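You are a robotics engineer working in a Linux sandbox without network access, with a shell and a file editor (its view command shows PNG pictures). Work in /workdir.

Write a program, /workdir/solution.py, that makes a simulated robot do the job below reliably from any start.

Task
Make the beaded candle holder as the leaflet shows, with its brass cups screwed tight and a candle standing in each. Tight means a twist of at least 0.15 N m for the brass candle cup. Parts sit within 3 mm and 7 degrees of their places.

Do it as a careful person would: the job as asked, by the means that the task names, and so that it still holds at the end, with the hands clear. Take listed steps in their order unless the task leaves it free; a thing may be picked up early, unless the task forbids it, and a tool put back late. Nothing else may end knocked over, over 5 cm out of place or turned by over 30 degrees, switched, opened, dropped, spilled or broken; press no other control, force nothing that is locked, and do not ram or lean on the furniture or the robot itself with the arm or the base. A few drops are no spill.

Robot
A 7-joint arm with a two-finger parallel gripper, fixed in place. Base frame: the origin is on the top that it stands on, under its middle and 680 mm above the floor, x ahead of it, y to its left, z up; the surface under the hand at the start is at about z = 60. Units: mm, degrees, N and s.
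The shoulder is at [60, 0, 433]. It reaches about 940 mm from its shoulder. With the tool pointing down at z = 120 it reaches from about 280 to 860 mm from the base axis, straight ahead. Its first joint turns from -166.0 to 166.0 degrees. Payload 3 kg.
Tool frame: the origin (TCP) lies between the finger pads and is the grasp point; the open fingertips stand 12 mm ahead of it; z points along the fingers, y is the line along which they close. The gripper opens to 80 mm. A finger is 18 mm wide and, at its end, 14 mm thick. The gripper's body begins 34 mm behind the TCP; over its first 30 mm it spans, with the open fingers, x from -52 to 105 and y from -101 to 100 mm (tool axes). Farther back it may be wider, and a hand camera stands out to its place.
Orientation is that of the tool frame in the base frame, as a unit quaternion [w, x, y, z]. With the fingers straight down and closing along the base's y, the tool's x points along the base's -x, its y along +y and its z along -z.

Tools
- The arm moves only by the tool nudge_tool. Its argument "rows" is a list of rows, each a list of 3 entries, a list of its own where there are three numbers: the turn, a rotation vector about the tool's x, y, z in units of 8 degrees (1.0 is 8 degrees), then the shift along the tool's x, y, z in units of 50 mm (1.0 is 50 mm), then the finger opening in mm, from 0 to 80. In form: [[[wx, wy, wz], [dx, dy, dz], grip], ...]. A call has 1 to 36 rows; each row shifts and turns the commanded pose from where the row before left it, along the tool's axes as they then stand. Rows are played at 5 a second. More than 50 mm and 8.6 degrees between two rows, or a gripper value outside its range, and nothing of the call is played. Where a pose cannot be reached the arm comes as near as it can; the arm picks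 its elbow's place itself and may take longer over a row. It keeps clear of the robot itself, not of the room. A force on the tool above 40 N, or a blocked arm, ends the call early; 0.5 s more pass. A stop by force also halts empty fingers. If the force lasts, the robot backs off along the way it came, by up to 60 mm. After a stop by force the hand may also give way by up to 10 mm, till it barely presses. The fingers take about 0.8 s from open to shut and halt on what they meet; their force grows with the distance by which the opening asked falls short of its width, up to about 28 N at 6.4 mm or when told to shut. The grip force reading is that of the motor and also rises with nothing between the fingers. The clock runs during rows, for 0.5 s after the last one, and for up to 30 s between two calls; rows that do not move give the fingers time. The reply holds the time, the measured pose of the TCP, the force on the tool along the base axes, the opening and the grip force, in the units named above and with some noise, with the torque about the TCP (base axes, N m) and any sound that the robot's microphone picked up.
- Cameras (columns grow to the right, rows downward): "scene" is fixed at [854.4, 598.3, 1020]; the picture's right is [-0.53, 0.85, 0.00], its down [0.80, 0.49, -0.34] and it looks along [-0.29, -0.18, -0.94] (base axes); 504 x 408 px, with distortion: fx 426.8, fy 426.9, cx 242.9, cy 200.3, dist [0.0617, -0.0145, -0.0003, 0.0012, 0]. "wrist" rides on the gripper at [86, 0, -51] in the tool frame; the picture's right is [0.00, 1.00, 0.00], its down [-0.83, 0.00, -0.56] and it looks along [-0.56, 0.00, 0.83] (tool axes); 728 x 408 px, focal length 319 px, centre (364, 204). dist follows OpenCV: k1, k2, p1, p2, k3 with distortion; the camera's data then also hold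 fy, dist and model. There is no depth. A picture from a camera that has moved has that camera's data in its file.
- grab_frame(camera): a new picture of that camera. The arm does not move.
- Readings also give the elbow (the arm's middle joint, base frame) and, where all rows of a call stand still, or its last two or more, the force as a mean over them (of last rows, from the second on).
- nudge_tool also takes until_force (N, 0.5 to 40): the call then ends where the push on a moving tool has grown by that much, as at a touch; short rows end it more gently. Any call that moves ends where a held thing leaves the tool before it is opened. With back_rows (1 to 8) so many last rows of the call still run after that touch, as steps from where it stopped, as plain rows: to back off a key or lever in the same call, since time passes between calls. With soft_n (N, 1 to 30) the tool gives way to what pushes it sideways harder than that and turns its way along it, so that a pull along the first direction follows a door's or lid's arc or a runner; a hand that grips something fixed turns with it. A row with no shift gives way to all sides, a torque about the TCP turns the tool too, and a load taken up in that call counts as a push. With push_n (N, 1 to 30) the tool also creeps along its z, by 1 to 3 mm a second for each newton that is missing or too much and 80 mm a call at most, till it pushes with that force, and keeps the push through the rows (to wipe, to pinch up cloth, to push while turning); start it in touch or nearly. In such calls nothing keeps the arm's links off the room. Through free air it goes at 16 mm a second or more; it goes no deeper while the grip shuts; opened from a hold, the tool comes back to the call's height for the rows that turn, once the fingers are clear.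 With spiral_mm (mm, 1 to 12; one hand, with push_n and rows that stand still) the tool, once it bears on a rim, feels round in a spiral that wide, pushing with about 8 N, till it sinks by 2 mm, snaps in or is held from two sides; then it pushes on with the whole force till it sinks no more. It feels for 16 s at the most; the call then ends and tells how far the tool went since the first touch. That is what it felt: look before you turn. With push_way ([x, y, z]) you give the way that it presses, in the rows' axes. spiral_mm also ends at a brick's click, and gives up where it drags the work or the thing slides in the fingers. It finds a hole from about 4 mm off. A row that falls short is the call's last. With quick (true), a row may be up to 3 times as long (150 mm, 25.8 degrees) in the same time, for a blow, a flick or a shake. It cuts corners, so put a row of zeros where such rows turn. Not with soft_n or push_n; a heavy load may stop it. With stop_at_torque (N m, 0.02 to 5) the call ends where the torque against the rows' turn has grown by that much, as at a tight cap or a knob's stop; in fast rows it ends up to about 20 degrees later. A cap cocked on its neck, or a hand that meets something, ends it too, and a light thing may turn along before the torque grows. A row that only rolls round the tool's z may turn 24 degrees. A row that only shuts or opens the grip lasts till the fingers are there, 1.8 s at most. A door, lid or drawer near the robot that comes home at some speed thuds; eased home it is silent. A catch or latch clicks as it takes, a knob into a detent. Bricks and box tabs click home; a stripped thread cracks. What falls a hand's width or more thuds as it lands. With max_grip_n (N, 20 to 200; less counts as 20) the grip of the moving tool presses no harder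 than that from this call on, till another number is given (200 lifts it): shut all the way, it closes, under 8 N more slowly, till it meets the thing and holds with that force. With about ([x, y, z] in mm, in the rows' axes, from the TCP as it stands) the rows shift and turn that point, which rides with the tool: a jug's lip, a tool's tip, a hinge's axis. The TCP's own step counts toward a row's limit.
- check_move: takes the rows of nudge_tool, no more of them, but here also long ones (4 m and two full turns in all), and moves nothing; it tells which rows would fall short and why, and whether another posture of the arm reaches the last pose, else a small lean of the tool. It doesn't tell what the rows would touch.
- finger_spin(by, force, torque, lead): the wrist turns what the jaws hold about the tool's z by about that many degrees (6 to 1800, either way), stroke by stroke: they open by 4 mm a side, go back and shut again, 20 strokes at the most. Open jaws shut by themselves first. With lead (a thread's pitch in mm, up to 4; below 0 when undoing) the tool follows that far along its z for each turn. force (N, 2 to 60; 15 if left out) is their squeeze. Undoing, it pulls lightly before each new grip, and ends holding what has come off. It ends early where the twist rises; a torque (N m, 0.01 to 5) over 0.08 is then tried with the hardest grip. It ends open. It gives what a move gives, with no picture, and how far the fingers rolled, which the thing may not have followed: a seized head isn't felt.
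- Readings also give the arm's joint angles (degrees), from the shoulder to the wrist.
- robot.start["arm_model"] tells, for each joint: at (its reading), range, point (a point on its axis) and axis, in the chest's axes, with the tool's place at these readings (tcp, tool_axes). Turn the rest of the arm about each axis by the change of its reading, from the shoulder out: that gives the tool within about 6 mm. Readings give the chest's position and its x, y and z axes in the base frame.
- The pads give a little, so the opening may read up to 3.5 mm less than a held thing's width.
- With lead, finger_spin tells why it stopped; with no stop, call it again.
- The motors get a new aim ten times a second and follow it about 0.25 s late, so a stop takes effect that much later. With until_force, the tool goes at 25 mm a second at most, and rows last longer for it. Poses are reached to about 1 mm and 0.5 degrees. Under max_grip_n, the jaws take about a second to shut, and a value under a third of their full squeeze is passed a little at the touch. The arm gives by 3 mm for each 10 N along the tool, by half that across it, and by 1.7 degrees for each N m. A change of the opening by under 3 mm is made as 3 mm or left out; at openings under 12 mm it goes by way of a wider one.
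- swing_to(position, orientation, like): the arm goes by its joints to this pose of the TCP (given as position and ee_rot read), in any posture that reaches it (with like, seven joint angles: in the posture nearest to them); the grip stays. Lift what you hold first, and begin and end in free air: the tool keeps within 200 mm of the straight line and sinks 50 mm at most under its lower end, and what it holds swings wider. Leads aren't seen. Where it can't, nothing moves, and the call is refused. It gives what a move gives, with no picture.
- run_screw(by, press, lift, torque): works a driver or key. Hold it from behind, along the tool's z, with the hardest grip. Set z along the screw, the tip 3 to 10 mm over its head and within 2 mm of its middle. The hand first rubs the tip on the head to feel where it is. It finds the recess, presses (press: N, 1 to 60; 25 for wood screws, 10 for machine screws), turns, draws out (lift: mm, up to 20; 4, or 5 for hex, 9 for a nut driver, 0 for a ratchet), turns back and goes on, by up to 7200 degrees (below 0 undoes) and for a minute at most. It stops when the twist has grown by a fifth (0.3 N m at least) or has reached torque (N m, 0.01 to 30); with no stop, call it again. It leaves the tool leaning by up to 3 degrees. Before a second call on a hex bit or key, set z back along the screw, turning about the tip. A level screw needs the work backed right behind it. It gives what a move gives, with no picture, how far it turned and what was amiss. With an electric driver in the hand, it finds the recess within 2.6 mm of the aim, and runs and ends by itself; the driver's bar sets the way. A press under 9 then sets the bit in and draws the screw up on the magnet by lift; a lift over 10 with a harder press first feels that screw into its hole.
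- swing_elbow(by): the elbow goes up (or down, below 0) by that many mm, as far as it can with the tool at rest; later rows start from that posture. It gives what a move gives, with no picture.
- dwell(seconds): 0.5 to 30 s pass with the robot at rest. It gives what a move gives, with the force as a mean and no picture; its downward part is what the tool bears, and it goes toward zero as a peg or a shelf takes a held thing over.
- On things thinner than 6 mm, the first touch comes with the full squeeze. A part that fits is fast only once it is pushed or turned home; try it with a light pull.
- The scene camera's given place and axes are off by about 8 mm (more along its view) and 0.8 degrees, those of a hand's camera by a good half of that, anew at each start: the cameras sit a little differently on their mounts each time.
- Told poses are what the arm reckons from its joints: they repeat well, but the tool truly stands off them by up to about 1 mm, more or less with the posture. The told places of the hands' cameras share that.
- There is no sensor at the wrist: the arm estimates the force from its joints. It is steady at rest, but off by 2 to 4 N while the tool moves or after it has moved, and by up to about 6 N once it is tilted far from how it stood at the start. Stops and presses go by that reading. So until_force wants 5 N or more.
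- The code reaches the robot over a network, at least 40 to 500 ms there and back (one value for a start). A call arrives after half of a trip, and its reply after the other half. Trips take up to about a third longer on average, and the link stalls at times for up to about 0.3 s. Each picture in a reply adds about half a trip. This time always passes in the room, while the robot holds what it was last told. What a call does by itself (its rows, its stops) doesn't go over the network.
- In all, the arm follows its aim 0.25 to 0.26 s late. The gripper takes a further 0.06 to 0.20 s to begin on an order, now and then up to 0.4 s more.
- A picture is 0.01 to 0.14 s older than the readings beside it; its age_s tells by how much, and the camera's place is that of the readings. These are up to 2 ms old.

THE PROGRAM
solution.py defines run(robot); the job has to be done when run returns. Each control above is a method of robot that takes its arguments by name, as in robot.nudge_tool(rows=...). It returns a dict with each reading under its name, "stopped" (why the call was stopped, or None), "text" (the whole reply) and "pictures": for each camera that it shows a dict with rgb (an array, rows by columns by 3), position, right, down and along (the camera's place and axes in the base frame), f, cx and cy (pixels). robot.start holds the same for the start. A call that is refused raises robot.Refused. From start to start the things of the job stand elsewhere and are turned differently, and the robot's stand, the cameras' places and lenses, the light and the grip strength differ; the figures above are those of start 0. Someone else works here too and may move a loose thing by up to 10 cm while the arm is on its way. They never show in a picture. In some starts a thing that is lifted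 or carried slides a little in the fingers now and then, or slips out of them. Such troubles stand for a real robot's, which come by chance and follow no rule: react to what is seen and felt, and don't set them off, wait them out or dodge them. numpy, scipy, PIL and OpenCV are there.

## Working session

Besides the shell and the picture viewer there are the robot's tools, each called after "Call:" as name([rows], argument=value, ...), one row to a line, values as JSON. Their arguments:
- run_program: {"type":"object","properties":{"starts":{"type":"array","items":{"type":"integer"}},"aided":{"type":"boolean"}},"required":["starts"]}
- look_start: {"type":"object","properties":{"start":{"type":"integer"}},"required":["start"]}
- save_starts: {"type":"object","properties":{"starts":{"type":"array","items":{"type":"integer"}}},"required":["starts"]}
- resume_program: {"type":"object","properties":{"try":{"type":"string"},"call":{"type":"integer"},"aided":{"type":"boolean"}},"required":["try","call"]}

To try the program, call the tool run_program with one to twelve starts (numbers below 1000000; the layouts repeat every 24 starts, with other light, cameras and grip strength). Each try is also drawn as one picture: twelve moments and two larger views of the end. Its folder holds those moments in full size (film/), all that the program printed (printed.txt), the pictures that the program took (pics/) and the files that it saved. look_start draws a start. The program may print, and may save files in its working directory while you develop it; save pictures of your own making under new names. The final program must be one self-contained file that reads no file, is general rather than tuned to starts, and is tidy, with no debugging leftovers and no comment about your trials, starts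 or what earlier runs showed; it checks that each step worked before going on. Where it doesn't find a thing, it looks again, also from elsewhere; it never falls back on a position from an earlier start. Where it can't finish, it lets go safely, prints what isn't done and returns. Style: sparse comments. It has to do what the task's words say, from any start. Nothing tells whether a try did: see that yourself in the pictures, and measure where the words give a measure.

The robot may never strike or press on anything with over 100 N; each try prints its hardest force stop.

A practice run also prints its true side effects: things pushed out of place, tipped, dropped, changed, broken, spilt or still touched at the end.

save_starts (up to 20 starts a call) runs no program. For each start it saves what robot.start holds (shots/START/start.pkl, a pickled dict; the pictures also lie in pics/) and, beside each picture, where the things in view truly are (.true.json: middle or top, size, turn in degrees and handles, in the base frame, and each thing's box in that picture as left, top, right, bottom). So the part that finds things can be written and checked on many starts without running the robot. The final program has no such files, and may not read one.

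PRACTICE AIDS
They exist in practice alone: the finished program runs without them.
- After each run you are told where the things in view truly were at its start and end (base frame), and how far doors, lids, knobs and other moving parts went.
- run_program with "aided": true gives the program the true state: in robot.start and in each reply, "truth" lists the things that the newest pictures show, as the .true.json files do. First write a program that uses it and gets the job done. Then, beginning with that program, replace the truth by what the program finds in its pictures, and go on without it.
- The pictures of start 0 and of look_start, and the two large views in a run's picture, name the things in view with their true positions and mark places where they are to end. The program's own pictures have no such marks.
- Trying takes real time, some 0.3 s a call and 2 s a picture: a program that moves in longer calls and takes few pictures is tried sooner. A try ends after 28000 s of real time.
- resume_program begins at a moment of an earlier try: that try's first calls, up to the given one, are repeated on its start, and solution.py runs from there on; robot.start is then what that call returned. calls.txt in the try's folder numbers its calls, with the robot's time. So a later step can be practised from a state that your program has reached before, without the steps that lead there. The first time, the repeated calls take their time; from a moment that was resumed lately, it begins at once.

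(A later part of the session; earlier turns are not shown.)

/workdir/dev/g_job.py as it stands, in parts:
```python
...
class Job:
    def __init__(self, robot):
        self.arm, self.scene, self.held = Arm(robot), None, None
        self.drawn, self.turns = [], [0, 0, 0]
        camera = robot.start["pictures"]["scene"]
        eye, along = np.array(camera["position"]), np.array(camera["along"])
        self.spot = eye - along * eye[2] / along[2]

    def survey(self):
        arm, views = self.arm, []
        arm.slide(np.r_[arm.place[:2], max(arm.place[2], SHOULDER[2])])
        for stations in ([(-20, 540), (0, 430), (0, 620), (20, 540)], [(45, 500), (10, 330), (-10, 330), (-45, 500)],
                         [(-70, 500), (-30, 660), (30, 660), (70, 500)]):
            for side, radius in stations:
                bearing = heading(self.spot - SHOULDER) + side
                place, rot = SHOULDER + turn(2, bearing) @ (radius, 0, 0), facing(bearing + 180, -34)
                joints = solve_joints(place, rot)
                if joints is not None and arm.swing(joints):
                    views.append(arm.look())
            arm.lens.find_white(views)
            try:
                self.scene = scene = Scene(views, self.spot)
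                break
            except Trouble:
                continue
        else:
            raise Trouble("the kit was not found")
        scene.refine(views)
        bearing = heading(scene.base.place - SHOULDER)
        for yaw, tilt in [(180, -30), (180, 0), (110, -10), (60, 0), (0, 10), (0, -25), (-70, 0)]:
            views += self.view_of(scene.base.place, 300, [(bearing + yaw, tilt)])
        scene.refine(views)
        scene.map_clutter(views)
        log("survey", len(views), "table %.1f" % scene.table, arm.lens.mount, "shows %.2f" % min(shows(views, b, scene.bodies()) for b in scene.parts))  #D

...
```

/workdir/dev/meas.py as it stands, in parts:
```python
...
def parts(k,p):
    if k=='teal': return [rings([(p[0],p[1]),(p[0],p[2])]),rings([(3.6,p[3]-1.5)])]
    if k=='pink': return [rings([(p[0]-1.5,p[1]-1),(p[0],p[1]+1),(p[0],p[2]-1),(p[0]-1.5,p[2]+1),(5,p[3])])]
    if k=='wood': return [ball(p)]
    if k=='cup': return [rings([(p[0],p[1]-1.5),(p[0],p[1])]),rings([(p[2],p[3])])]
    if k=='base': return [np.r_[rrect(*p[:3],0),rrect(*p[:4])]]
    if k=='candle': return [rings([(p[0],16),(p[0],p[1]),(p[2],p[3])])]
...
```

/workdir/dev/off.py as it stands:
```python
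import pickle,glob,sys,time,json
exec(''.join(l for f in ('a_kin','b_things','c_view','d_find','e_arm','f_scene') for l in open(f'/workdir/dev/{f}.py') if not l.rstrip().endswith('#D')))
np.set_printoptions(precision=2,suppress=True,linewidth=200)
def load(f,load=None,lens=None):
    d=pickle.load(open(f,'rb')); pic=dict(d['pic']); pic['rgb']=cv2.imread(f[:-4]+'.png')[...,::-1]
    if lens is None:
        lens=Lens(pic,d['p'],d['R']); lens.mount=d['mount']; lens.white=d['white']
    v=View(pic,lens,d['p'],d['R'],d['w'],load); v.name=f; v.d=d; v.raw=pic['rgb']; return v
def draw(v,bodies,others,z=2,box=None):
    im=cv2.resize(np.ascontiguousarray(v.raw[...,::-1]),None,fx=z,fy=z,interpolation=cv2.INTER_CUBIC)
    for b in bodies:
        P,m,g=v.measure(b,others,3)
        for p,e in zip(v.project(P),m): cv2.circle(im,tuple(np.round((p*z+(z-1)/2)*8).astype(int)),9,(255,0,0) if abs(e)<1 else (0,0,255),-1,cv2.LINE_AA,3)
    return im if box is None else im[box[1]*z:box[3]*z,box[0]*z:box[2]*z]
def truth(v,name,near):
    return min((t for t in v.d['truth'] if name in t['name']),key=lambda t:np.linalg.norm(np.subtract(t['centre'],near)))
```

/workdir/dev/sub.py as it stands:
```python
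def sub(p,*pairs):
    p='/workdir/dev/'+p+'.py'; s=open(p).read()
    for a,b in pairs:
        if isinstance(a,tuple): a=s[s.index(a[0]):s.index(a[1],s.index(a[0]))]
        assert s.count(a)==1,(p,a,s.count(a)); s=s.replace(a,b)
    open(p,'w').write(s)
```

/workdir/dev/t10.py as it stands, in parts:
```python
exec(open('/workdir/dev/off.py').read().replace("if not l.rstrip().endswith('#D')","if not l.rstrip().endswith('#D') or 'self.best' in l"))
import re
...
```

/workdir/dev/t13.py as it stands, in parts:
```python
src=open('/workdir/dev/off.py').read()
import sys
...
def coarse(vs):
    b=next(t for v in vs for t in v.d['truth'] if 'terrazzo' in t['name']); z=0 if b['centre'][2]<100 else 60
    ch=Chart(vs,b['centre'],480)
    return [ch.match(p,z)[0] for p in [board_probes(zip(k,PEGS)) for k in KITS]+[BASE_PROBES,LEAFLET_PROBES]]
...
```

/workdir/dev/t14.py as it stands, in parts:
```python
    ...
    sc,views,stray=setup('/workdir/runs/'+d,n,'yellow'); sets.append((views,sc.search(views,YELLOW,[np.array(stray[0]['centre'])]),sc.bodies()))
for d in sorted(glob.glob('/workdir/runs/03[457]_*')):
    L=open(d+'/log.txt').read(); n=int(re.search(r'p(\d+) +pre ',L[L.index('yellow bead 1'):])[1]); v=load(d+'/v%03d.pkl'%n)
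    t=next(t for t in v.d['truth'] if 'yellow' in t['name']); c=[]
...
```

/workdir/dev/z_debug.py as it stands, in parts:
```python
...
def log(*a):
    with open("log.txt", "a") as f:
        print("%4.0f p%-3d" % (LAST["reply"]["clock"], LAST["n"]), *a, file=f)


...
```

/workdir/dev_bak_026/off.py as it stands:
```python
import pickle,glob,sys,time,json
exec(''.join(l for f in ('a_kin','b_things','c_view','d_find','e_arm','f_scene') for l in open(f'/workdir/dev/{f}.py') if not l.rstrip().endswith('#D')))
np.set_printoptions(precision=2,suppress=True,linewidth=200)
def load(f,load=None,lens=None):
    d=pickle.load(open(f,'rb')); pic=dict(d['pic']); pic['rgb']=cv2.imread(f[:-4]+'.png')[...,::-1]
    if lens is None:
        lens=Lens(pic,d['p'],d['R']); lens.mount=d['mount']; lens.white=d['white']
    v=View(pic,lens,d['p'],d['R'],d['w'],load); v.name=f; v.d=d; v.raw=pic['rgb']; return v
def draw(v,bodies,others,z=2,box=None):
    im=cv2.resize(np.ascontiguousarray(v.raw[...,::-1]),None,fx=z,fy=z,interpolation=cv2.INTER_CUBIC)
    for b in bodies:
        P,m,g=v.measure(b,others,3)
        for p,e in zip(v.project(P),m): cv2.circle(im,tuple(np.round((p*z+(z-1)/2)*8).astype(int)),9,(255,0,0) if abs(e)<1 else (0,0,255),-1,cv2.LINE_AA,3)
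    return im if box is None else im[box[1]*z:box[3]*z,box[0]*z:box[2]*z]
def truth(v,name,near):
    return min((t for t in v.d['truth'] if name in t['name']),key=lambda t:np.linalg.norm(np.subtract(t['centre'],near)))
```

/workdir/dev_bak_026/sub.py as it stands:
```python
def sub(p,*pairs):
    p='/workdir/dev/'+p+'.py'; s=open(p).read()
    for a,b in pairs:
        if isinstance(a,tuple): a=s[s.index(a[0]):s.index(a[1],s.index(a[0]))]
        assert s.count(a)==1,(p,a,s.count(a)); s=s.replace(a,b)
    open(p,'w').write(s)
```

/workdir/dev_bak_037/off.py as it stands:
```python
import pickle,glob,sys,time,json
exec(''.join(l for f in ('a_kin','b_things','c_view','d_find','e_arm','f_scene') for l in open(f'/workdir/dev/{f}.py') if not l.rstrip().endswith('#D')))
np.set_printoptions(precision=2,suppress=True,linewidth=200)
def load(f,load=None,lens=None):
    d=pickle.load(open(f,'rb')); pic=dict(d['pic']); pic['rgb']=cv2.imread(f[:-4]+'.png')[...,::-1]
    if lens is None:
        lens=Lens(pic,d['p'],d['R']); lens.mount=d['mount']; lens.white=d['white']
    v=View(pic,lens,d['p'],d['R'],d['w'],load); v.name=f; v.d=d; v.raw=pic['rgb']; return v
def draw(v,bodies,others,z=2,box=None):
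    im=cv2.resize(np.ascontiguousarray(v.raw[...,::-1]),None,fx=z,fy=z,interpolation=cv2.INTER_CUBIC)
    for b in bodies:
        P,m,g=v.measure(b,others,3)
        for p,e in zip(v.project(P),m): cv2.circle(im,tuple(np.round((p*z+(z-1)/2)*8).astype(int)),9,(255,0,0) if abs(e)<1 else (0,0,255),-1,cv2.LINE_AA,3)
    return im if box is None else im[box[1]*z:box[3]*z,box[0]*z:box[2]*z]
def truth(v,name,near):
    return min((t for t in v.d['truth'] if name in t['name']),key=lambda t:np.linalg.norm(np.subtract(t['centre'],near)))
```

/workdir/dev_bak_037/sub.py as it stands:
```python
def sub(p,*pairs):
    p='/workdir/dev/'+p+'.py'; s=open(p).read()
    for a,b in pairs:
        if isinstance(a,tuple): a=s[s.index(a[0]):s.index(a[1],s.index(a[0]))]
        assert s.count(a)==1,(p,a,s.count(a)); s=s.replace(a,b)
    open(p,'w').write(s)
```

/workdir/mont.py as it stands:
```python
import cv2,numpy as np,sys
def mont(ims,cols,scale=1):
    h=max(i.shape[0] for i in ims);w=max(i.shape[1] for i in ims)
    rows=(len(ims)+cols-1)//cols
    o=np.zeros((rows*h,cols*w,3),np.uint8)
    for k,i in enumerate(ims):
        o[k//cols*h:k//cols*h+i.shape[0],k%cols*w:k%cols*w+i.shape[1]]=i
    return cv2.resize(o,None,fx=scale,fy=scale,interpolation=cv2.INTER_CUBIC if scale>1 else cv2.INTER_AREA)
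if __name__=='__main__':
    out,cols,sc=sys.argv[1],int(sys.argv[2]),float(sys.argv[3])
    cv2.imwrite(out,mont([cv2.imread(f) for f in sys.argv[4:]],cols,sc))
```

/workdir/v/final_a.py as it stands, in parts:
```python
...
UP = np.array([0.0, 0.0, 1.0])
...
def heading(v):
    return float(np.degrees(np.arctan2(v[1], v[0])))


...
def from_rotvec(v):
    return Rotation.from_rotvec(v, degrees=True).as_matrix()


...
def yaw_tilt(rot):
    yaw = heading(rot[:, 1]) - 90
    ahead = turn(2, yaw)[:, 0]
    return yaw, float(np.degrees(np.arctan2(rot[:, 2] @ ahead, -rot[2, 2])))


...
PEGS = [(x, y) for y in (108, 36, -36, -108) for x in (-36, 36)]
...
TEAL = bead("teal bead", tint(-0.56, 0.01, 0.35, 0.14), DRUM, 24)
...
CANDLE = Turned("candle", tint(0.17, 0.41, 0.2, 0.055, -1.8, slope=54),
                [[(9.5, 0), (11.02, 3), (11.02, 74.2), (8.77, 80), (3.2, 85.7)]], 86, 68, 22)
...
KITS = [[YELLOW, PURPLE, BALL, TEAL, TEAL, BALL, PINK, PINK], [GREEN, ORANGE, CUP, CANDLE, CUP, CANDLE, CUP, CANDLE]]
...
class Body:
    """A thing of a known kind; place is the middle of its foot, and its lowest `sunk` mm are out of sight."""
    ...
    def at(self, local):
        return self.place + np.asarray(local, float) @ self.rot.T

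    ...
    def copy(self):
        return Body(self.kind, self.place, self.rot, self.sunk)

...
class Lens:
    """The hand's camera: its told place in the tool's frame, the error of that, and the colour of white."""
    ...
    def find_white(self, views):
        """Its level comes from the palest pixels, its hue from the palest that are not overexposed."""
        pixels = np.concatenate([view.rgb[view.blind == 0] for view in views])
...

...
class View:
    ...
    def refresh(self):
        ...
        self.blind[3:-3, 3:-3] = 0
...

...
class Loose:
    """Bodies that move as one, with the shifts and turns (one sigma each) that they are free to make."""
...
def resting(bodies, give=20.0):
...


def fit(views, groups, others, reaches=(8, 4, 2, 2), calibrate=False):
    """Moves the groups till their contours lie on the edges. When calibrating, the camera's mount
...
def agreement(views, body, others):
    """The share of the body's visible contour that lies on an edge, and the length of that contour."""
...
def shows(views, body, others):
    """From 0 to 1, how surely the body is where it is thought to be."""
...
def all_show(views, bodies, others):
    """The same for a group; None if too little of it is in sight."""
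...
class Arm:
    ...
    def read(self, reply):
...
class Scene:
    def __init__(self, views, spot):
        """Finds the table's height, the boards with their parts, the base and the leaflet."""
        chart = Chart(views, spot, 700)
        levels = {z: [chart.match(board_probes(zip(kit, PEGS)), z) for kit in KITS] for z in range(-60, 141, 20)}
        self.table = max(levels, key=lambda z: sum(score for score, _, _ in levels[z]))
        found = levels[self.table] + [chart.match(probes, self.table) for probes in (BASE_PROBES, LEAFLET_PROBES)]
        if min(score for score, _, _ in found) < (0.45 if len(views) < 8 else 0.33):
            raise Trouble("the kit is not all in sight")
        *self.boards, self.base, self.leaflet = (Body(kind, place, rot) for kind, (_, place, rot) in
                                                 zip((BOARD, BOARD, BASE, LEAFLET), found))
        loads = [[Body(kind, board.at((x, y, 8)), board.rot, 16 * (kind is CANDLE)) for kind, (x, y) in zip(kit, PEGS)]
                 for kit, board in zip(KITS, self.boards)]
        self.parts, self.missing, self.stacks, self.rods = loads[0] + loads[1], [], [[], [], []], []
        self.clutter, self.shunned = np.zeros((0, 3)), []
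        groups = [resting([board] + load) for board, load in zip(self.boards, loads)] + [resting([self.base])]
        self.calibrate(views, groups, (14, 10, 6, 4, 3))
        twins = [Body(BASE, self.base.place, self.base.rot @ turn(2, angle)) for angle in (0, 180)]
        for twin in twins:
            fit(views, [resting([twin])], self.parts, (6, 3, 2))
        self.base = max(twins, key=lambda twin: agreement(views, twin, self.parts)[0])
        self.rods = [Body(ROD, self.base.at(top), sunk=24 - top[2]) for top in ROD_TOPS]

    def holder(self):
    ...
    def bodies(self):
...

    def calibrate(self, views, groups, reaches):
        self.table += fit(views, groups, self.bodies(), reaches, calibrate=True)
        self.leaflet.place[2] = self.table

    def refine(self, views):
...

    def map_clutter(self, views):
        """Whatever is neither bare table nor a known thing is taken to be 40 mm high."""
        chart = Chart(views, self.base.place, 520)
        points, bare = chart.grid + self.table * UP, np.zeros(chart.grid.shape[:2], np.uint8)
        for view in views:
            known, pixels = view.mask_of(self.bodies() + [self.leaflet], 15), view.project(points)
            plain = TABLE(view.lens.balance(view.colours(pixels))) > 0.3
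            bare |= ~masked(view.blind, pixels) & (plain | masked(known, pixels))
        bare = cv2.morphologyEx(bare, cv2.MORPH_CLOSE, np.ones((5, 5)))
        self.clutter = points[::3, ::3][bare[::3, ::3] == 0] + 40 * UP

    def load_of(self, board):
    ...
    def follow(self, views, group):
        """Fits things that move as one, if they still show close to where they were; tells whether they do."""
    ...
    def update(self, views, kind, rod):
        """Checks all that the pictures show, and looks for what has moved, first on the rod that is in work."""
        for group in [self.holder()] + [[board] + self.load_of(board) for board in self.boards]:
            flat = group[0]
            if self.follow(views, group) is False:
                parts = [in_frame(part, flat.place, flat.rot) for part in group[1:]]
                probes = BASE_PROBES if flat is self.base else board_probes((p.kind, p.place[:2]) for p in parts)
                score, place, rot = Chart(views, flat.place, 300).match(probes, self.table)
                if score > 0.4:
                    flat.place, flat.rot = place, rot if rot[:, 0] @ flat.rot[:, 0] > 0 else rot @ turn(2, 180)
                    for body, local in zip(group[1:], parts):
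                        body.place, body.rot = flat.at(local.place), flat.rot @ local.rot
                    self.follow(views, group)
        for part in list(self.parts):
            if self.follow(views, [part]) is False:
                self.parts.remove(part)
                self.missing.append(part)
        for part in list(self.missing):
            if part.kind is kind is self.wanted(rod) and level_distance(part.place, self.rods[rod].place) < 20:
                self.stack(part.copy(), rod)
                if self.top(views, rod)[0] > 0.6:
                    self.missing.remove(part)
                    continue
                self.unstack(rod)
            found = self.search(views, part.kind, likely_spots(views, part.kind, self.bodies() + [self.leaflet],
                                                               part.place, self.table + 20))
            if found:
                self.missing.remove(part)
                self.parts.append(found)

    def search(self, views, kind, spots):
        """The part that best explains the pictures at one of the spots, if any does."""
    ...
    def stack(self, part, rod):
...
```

View /workdir/v/a.png

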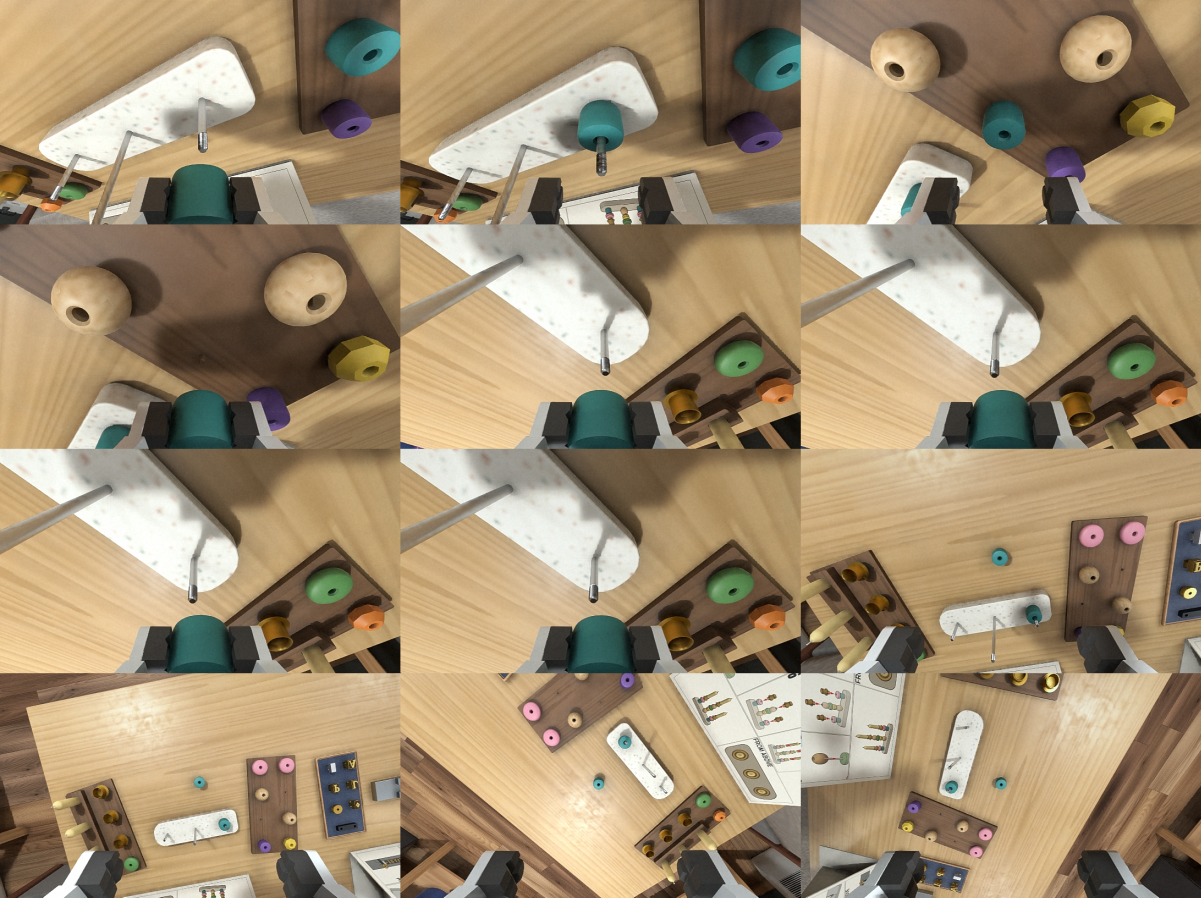

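```bash
cd /workdir; cat > dev/rp.py <<'E'
exec(open('/workdir/dev/off.py').read().replace("if not l.rstrip().endswith('#D')","if not l.rstrip().endswith('#D') or 'self.best' in l"))
def replay(run,ref):
    D=pickle.load(open(ref,'rb')); lens=Lens(D['pic'],D['p'],D['R']); files=sorted(glob.glob(run+'/pics/*wrist.png'))[1:]
    def view(k,w=80,load=None):
        pic=json.load(open(files[k][:-3]+'json')); pic['rgb']=cv2.imread(files[k])[...,::-1]
        R=Rotation.from_matrix(np.column_stack([pic['right'],pic['down'],pic['along']])@lens.axes.T).as_matrix(); p=pic['position']-R@lens.eye
        v=View(pic,lens,p,R,w,load); v.p,v.R,v.raw,v.name=p,R,pic['rgb'],files[k][-13:-10]; return v
    return lens,view,files
def survey(lens,view,n,spot):
    vs=[view(k) for k in range(4)]; lens.find_white(vs); sc=Scene(vs,np.array(spot,float)); sc.refine(vs)
    vs+=[view(k) for k in range(4,n)]; sc.refine(vs); return sc,vs
E
cat > /tmp/r.py <<'E'
exec(open('/workdir/dev/rp.py').read())
lens,view,files=replay('/workdir/runs/038_start122','/workdir/runs/039_start122/v001.pkl')
print([(k,f[-13:-10]) for k,f in enumerate(files)][9:28])
sc,vs=survey(lens,view,11,(583,364,0)); print(sc.table,lens.mount,sc.base.place,heading(sc.base.rot[:,0]),[r.place for r in sc.rods])
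teals=[p for p in sc.parts if p.kind is TEAL]
for p in teals: sc.parts.remove(p)
sc.stack(teals[0],0)
for k in range(17,25):
    v=view(k,29.5); part=Body(TEAL,v.p-(0,0,15)); holder=[b.copy() for b in sc.holder()]
    others,(x,y,z)=holder+sc.boards+sc.parts+[part],v.R.T
    fit([v],[Loose(holder,np.diag([5,5,.7]),[3*UP]),Loose([part],[2*x,.7*y,2*z],[4*y,x,z])],others,(16,10,6,3,2))
    print(v.name,v.p,'yaw %.0f tilt %.1f'%yaw_tilt(v.R),'rod',holder[3].place,'part',part.place,part.rot[:,2]*57,'%.2f %.2f'%(all_show([v],holder,others),shows([v],part,others)),[round(agreement([v],b,others)[0],2) for b in holder[:4]])
    for b,f in zip(sc.holder(),holder): b.place,b.rot=np.r_[f.place[:2],b.place[2]],f.rot
    if k in(17,22): cv2.imwrite('/workdir/v/b%d.png'%k,draw(v,holder+[part],others,2,(180,100,500,408)))
E
python3 /tmp/r.py; python3 mont.py v/a.png 2 0.9 v/b17.png v/b22.png
```

```text
[(9, '050'), (10, '055'), (11, '061'), (12, '070'), (13, '080'), (14, '087'), (15, '094'), (16, '101'), (17, '108'), (18, '117'), (19, '126'), (20, '134'), (21, '142'), (22, '149'), (23, '155'), (24, '164'), (25, '184'), (26, '190'), (27, '196')]
59.27298693005986 [-0.18 -0.46 10.91 -0.38  0.33  0.03] [582.05 364.28  59.27] 135.035556770946 [array([637.24, 309.16, 129.27]), array([582.05, 364.28, 187.27]), array([526.86, 419.4 , 129.27])]
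108 [529.86 420.39 162.84] yaw -270 tilt 0.0 rod [527.03 419.3  129.45] part [529.76 422.79 149.22] [ 0.01 -2.08 56.96] 1.00 0.97 [1.0, 0.0, 0.9, 0.84]
117 [522.7  419.23 163.01] yaw -270 tilt -1.0 rod [526.88 419.44 129.43] part [522.58 421.58 149.42] [ 0.02 -1.77 56.97] 1.00 1.00 [1.0, 0.0, 0.9, 0.86]
126 [522.91 419.15 163.28] yaw -270 tilt -1.0 rod [526.92 419.42 129.45] part [522.8  421.48 149.75] [ 0.02 -1.61 56.98] 0.99 1.00 [0.99, 0.0, 0.93, 0.91]
134 [522.14 418.75 163.01] yaw -270 tilt -1.2 rod [526.78 419.43 129.63] part [522.02 421.06 149.55] [ 0.02 -1.43 56.98] 1.00 1.00 [1.0, 0.0, 0.89, 0.84]
142 [522.57 418.47 162.91] yaw -270 tilt -1.0 rod [527.07 419.47 129.41] part [522.46 420.83 149.47] [ 0.02 -1.46 56.98] 1.00 1.00 [1.0, 0.0, 0.91, 0.88]
149 [522.48 418.57 162.6 ] yaw -270 tilt -1.0 rod [527.07 419.44 129.44] part [522.37 421.   149.17] [ 0.01 -1.57 56.98] 1.00 1.00 [1.0, 0.0, 0.91, 0.81]
155 [523.35 418.43 162.66] yaw -270 tilt -0.9 rod [527.01 419.3  129.32] part [523.24 420.87 149.32] [ 0.02 -1.58 56.98] 1.00 1.00 [1.0, 0.0, 0.91, 0.81]
164 [522.29 418.92 162.38] yaw -270 tilt -1.0 rod [526.68 419.59 129.18] part [522.21 421.24 149.13] [-0.01 -1.14 56.99] 1.00 1.00 [1.0, 0.0, 0.9, 0.81]
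```

```bash
cd /workdir; cat > /tmp/r.py <<'E'
exec(open('/workdir/dev/rp.py').read())
lens,view,files=replay('/workdir/runs/038_start122','/workdir/runs/039_start122/v001.pkl')
sc,vs=survey(lens,view,11,(583,364,0))
teals=sorted([p for p in sc.parts if p.kind is TEAL],key=lambda p:-p.place[0])
def st(tag): print(tag,sc.base.place,'%.1f'%heading(sc.base.rot[:,0]),sc.rods[0].place,sc.rods[2].place)
def aim(k,tilt):
    v=view(k,29.5); part=Body(TEAL,v.p-(0,0,15)); holder=[b.copy() for b in sc.holder()]
    others,(x,y,z)=holder+sc.boards+sc.parts+[part],v.R.T
    fit([v],[Loose(holder,np.diag([5,5,.7]),[3*UP]),Loose([part],[2*x,.7*y,2*z],[4*y,x,z])],others,(16,10,6,3,2))
    print(v.name,v.p,'%.2f %.2f'%(all_show([v],holder,others),shows([v],part,others)),[round(agreement([v],b,others)[0],2) for b in holder[:4]])
    for b,f in zip(sc.holder(),holder): b.place,b.rot=np.r_[f.place[:2],b.place[2]],f.rot
    st('aim'); cv2.imwrite('/workdir/v/b%d.png'%k,draw(v,holder+[part],others,2,(180,100,500,408)))
st('survey'); print([view(k).p for k in (11,12,13)])
sc.parts.remove(teals[0])
for b in [sc.boards[0]]+sc.load_of(sc.boards[0]): b.place=b.place+(-35,4,0)
aim(13,0); sc.stack(teals[0],0)
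v=view(14,39.5); print(sc.follow([v],sc.holder())); st('seen'); cv2.imwrite('/workdir/v/b14.png',draw(v,sc.holder(),sc.bodies(),1))
sc.parts.remove(teals[1]); aim(17,0); aim(18,0)
E
python3 /tmp/r.py; python3 mont.py v/a.png 2 0.8 v/b17.png v/b18.png
```

```text
survey [582.05 364.28  59.27] 135.0 [637.24 309.16 129.27] [526.86 419.4  129.27]
[array([837.1 , 209.92, 139.29]), array([795.12, 210.41, 124.44]), array([640.59, 311.93, 160.71])]
080 [640.59 311.93 160.71] 0.96 0.85 [0.96, 0.87, 0.76, 0.89]
aim [582.21 364.61  59.27] 135.1 [637.45 309.54 129.27] [526.97 419.68 129.27]
True
seen [581.93 364.22  59.27] 135.1 [637.17 309.14 129.27] [526.7  419.29 129.27]
108 [529.86 420.39 162.84] 1.00 0.97 [1.0, 0.0, 0.9, 0.84]
aim [582.15 364.11  59.27] 135.0 [637.26 308.92 129.27] [527.03 419.3  129.27]
117 [522.7  419.23 163.01] 1.00 1.00 [1.0, 0.0, 0.91, 0.86]
aim [582.   364.26  59.27] 135.0 [637.12 309.07 129.27] [526.88 419.44 129.27]
```

```bash
cd /workdir; cat > /tmp/r.py <<'E'
exec(open('/workdir/dev/rp.py').read())
run='/workdir/runs/038_start122'
lens,view,files=replay(run,'/workdir/runs/039_start122/v001.pkl')
c=json.load(open(run+'/pics/000_scene.json')); eye,al=np.array(c['position']),np.array(c['along']); spot=eye-al*eye[2]/al[2]; print(spot)
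for sp in (spot,spot+(.3,.2,0),spot+(2,1,0),spot+(1,3,0),spot+(3,3,0)):
    lens.mount[:]=0
    vs=[view(k) for k in range(4)]; lens.find_white(vs); sc=Scene(vs,sp)
    def st(t): print(' ',t,'%.1f'%sc.table,lens.mount,sc.base.place[:2],'%.1f'%heading(sc.base.rot[:,0]),np.array([agreement(vs,b,sc.bodies())[0] for b in [sc.base]+sc.boards]),'%.2f'%np.mean([agreement(vs,b,sc.bodies())[0] for b in sc.parts]),'slack %.1f'%max(abs(v.slack).max() for v in vs))
    st('scene'); sc.refine(vs); st('ref1 '); vs+=[view(k) for k in range(4,11)]; sc.refine(vs); st('ref2 '); print()
E
python3 /tmp/r.py; head -4 runs/039_start122/log.txt | cut -c1-150
```

```text
[658.88 383.89   0.  ]
  scene 69.8 [-0.56 -0.05  0.22 -0.23  0.29 -0.09] [582.22 365.55] 135.2 [1.   0.93 0.76] 0.84 slack 0.1
  ref1  69.8 [-0.67 -0.45  0.23 -0.28  0.3  -0.08] [582.22 365.53] 135.2 [1.   0.93 0.77] 0.88 slack 0.1
  ref2  59.3 [-0.17 -0.48 10.91 -0.38  0.33  0.03] [582.05 364.29] 135.0 [1.   0.92 0.44] 0.86 slack 0.2

  scene 69.8 [-0.59 -0.02  0.22 -0.23  0.29 -0.09] [582.19 365.57] 135.2 [1.   0.93 0.77] 0.84 slack 0.1
  ref1  69.8 [-0.65 -0.43  0.22 -0.28  0.3  -0.08] [582.22 365.51] 135.2 [1.   0.93 0.76] 0.89 slack 0.1
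  ref2  59.3 [-0.19 -0.46 10.89 -0.38  0.34  0.03] [582.06 364.29] 135.0 [1.   0.92 0.44] 0.86 slack 0.2

  scene 69.8 [-0.57 -0.01  0.23 -0.23  0.29 -0.09] [582.21 365.56] 135.2 [1.   0.93 0.76] 0.84 slack 0.1
  ref1  69.8 [-0.63 -0.44  0.23 -0.28  0.3  -0.07] [582.24 365.5 ] 135.2 [1.   0.93 0.77] 0.88 slack 0.1
  ref2  59.3 [-0.17 -0.46 10.9  -0.38  0.33  0.03] [582.05 364.29] 135.0 [1.   0.92 0.44] 0.85 slack 0.2

  scene 69.8 [-0.53 -0.05  0.22 -0.23  0.29 -0.08] [582.24 365.52] 135.2 [1.   0.93 0.76] 0.84 slack 0.1
  ref1  69.8 [-0.65 -0.42  0.22 -0.28  0.3  -0.07] [582.22 365.49] 135.2 [1.   0.93 0.76] 0.89 slack 0.1
  ref2  59.3 [-0.17 -0.47 10.92 -0.38  0.33  0.03] [582.05 364.29] 135.0 [1.   0.92 0.44] 0.85 slack 0.2

  scene 69.8 [-0.57 -0.03  0.22 -0.23  0.29 -0.09] [582.19 365.54] 135.2 [1.   0.93 0.77] 0.84 slack 0.1
  ref1  69.8 [-0.61 -0.42  0.22 -0.28  0.3  -0.08] [582.23 365.49] 135.2 [1.   0.93 0.76] 0.89 slack 0.1
  ref2  59.3 [-0.18 -0.46 10.9  -0.38  0.34  0.03] [582.05 364.29] 135.0 [1.   0.92 0.44] 0.87 slack 0.2

  22 p4   coarse 60 [np.float64(0.75), np.float64(0.61), np.float64(0.93), np.float64(0.72)]
  40 p4     travel [559.7 346.5 283.2] yaw -145 tilt -30 height 213 [  34.6   16.4    0.1  134.3   -0.1   -0.7 -180. ]
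  45 p5     travel [650.3 409.4 268.9] yaw -145 tilt 0 height 198 [  34.7   39.9    0.1   84.1   -0.    56.  -180. ]
  50 p6     travel [620.4 336.  280.1] yaw -215 tilt -10 height 210 [  32.8   26.4   -0.3  106.2  -13.1   44.4 -103. ]
```

```bash
cd /workdir; cat > /tmp/r.py <<'E'
exec(open('/workdir/dev/rp.py').read())
run='/workdir/runs/038_start122'
lens,view,files=replay(run,'/workdir/runs/039_start122/v001.pkl')
rng=np.random.default_rng(int(sys.argv[1]))
def noisy(k):
    v=view(k); v.told_eye=v.told_eye+rng.normal(0,.08,3); v.told_axes=v.told_axes@from_rotvec(rng.normal(0,.04,3)); v.refresh(); return v
for t in range(4):
    lens.mount[:]=0
    vs=[noisy(k) for k in range(4)]; lens.find_white(vs); sc=Scene(vs,np.array([658.88,383.89,0]))
    def st(t): print(' ',t,'%.1f'%sc.table,lens.mount,sc.base.place[:2],np.array([agreement(vs,b,sc.bodies())[0] for b in [sc.base]+sc.boards]),'%.2f'%np.mean([agreement(vs,b,sc.bodies())[0] for b in sc.parts]),'slack %.1f'%max(abs(v.slack).max() for v in vs),flush=True)
    sc.refine(vs); vs+=[noisy(k) for k in range(4,11)]; sc.refine(vs); st('ref2')
    if t==0: sc.refine(vs); st('  ref3')
E
(python3 /tmp/r.py 1 > /tmp/o.txt & python3 /tmp/r.py 2 > /tmp/n.txt; wait); cat /tmp/o.txt /tmp/n.txt; grep -h survey runs/0[23]*/log.txt | sed -E 's/.*table ([-0-9.]+) \[([^]]*)\].*/\1 \2/' | awk '{printf "%s/%s ", $1, $4}'; echo; grep -E "travel" runs/039_start122/log.txt | sed -n '8p' | cut -c1-120
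```

```text
  ref2 59.3 [-0.23 -0.54 10.85 -0.36  0.34  0.02] [582.24 364.26] [1.   0.92 0.43] 0.80 slack 0.5
    ref3 58.7 [-0.19 -0.62 11.47 -0.37  0.33  0.03] [582.21 364.28] [1.   0.93 0.44] 0.88 slack 0.5
  ref2 59.3 [-0.05 -0.43 10.75 -0.38  0.32  0.04] [582.06 364.32] [1.   0.91 0.43] 0.83 slack 0.5
  ref2 61.0 [-0.32 -0.11  9.19 -0.31  0.35  0.04] [582.26 364.27] [0.91 0.85 0.47] 0.75 slack 1.0
  ref2 60.5 [-0.31 -0.43  9.63 -0.4   0.39  0.01] [582.15 364.22] [0.91 0.83 0.45] 0.76 slack 0.8
  ref2 58.8 [-0.2  -0.62 11.34 -0.37  0.33  0.04] [582.05 364.29] [1.   0.93 0.45] 0.87 slack 0.5
    ref3 58.7 [-0.29 -0.64 11.36 -0.37  0.34  0.04] [582.09 364.28] [1.   0.93 0.46] 0.87 slack 0.6
  ref2 59.1 [-0.03 -0.53 11.01 -0.39  0.3   0.09] [581.98 364.19] [1.   0.92 0.44] 0.87 slack 0.4
  ref2 58.8 [-0.21 -0.77 11.25 -0.41  0.35 -0.  ] [582.13 364.29] [1.   0.93 0.45] 0.87 slack 0.5
  ref2 60.2 [-0.14 -0.17  9.83 -0.29  0.3   0.03] [582.34 364.36] [0.91 0.85 0.44] 0.75 slack 1.1
0.9/-4.9 0.6/-8.6 60.3/1.2 -0.0/0.8 59.6/-4. 0.1/-0.9 0.1/-4.1 -1.1/-6.9 60.6/0.8 -0.2/1. 59.4/-3.6 -0.9/-0.4 59.0/-3.3 -0.2/-0.8 59.4/-2.4 1.0/-8.2 58.8/-3.9 59.4/-1.2 0.1/-4.9 0.5/1.4 60.5/5.8 60.2/-4.6 60.7/1.5 60.1/-2.5 60.9/-6. 60.4/-2.3 61.2/-6.5 0.1/-4.7 60.9/-3.6 60.7/-5.6 0.3/0.8 60.7/-2.3 0.9/-2.3 0.2/2.2 59.8/2.4 59.9/3.2 0.5/6.5 59.5/11.1 
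  80 p11    travel [835.6 207.7 137.8] yaw 10 tilt 10 height 78 [15.1 65.8  0.1 60.5 -1.4 43.8  6. ]
```

```bash
cd /workdir; rm -rf dev_bak_038; cp -r dev dev_bak_038; cat > /tmp/e.py <<'E'
import sys; sys.path.insert(0,'/workdir/dev')
from sub import sub
sub('f_scene',(('        loads = [[Body(kind','        self.clutter, self.shunned'),'''        self.parts = [Body(kind, board.at((x, y, 8)), board.rot, 16 * (kind is CANDLE))
                      for kit, board in zip(KITS, self.boards) for kind, (x, y) in zip(kit, PEGS)]
        self.missing, self.stacks, self.rods = [], [[], [], []], []
'''),
(('        groups = [resting([board] + load) for','        twins = '),'        self.calibrate(views, self.groups(), (14, 10, 6, 4, 3))\n'),
(('    def calibrate(self','    def map_clutter'),'''    def groups(self):
        """The things that move as one."""
        return [self.holder()] + [[board] + self.load_of(board) for board in self.boards]

    def calibrate(self, views, groups, reaches):
        """Fits the groups together with the camera's mount and the table's height; gives the change of that."""
        for view in views:
            view.slack = np.zeros(3)
            view.refresh()
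        raised = fit(views, [resting(group) for group in groups], self.bodies(), reaches, calibrate=True)
        self.table += raised
        self.leaflet.place[2] = self.table
        fit(views, [resting([self.leaflet])], [], (14, 10, 6, 3))
        return raised

    def refine(self, views):
        """With pictures from all sides: first the groups, till they come to rest, then each part by itself."""
        for _ in range(5):
            if abs(self.calibrate(views, self.groups(), (16, 12, 8, 5, 3))) < 1:
                break
        self.calibrate(views, [self.holder()] + [[body] for body in self.boards + self.parts], (4, 3, 2, 2))

'''),
('        for group in [self.holder()] + [[board] + self.load_of(board) for board in self.boards]:\n','        for group in self.groups():\n'))
sub('g_job',('''        scene.refine(views)
        bearing''','''        bearing'''))
E
python3 /tmp/e.py; cat > dev/t15.py <<'E'
import sys
old='old' in sys.argv
src=open('/workdir/dev/off.py').read()
src=src.replace("exec(''.join(","exec(''.join(").replace("if not l.rstrip().endswith('#D')))","if not l.rstrip().endswith('#D')).replace('spot, 700','spot, 480').replace('range(-60, 141, 20)','LEVELS'))")
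exec(src.replace('/dev/{f}','/dev_bak_038/{f}') if old else src)
import re
np.set_printoptions(precision=1)
rng=np.random.default_rng(int(sys.argv[1])); runs=sorted(glob.glob('/workdir/runs/03[457]_*'))
for d in ['/workdir/runs/039_start122']+list(rng.choice(runs,int(sys.argv[2]),replace=False)):
    n=int(re.search(r'survey (\d+)',open(d+'/log.txt').read())[1]); ref=pickle.load(open(d+'/v%03d.pkl'%(n+1),'rb'))['mount']
    v0=load(d+'/v001.pkl'); lens=v0.lens; lens.mount=np.zeros(6)
    want=np.r_[rng.normal(0,2.5,2),rng.choice([-1,1])*rng.uniform(8,16),rng.normal(0,.5,3)]
    lens.eye=lens.eye+lens.axes@(ref-want)[:3]; lens.axes=lens.axes@from_rotvec((ref-want)[3:])
    b=next(t for k in range(1,5) for t in pickle.load(open(d+'/v%03d.pkl'%k,'rb'))['truth'] if 'terrazzo' in t['name']); z=0 if b['centre'][2]<100 else 60; LEVELS=(z-20,z,z+20)
    vs=[load(d+'/v%03d.pkl'%k,lens=lens) for k in range(1,5)]; lens.find_white(vs); sc=Scene(vs,np.array(b['centre'])+(40,10,0)); t0=time.time()
    if old: sc.refine(vs)
    vs+=[load(d+'/v%03d.pkl'%k,lens=lens) for k in range(5,n+1)]; sc.refine(vs)
    print(d[-3:],'z %5.1f'%want[2],'err',(lens.mount-want)[:3],'%.2f'%abs(lens.mount-want)[3:].max(),'table %.1f'%(sc.table-z),(np.array([agreement(vs,b,sc.bodies())[0] for b in [sc.base]+sc.boards]+[min(agreement(vs,b,sc.bodies())[0] for b in sc.parts)])*100).astype(int),'%.0fs'%(time.time()-t0),flush=True)
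E
(python3 dev/t15.py 1 11 old > /tmp/o.txt 2>&1 & python3 dev/t15.py 1 11 > /tmp/n.txt 2>&1; wait); cat /tmp/o.txt; echo; cat /tmp/n.txt
```

```text
122 z  14.3 err [-0.3 -2.1 -0.8] 0.10 table -0.2 [99 93 45 60] 6s
t64 z  14.0 err [-1.  -1.  -9.2] 0.07 table 8.3 [69 71 49 50] 6s
t52 z -12.3 err [-0.4  0.8  5.2] 0.29 table -4.6 [68 66 47 53] 6s
t51 z -12.9 err [ 1.2 -0.8 -0.4] 0.16 table -0.0 [99 79 77 68] 5s
t70 z  13.1 err [ -1.1   1.2 -11.3] 0.18 table 11.3 [69 56 44 38] 5s
t62 z  14.0 err [-1.2  0.6 -0.3] 0.11 table 1.3 [98 87 44 65] 6s
t60 z  14.4 err [-1.1 -1.5 -1.2] 0.14 table 1.2 [99 83 75 56] 6s
t69 z -10.2 err [ 1.4 -0.3 -0.2] 0.08 table 0.4 [99 91 81 67] 7s
t66 z  -9.7 err [ 1.5 -0.6 -0.3] 0.15 table -0.2 [99 91 45 62] 5s
t63 z -11.4 err [-1.4 -2.   0.1] 0.32 table -0.1 [99 91 66 65] 7s
t55 z  15.1 err [  2.    0.7 -10.8] 0.10 table 10.7 [66 44 55 44] 5s
t48 z -14.6 err [ 0.1 -1.9  1.6] 0.06 table -3.1 [88 39 74 59] 4s

122 z  14.3 err [-0.3 -2.1 -0.3] 0.10 table -0.5 [99 93 81 63] 13s
t64 z  14.0 err [-1.  -2.3 -0.8] 0.08 table -0.2 [99 89 76 60] 15s
t52 z -12.3 err [-0.   0.7 -0.2] 0.18 table 0.7 [99 88 77 63] 12s
t51 z -12.9 err [ 1.3 -0.5 -0.9] 0.12 table 0.5 [99 93 82 68] 13s
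t70 z  13.1 err [-1.2 -0.2 -0.3] 0.08 table 0.3 [99 89 84 62] 13s
t62 z  14.0 err [-1.1  0.7  0.2] 0.13 table 0.9 [99 87 79 66] 14s
t60 z  14.4 err [-1.1 -1.7 -0.5] 0.13 table 0.8 [99 85 77 67] 12s
t69 z -10.2 err [ 1.4 -0.3 -0.4] 0.08 table 0.5 [99 90 81 63] 8s
t66 z  -9.7 err [ 1.5 -0.6 -0.4] 0.14 table -0.1 [99 91 82 54] 10s
t63 z -11.4 err [-1.4 -1.8 -0.1] 0.30 table 0.2 [100  91  83  66] 8s
t55 z  15.1 err [ 2.1 -0.1 -0.5] 0.09 table 0.4 [99 78 81 65] 9s
t48 z -14.6 err [ 0.1 -1.9 -0.4] 0.05 table -1.2 [99 91 80 56] 8s
```

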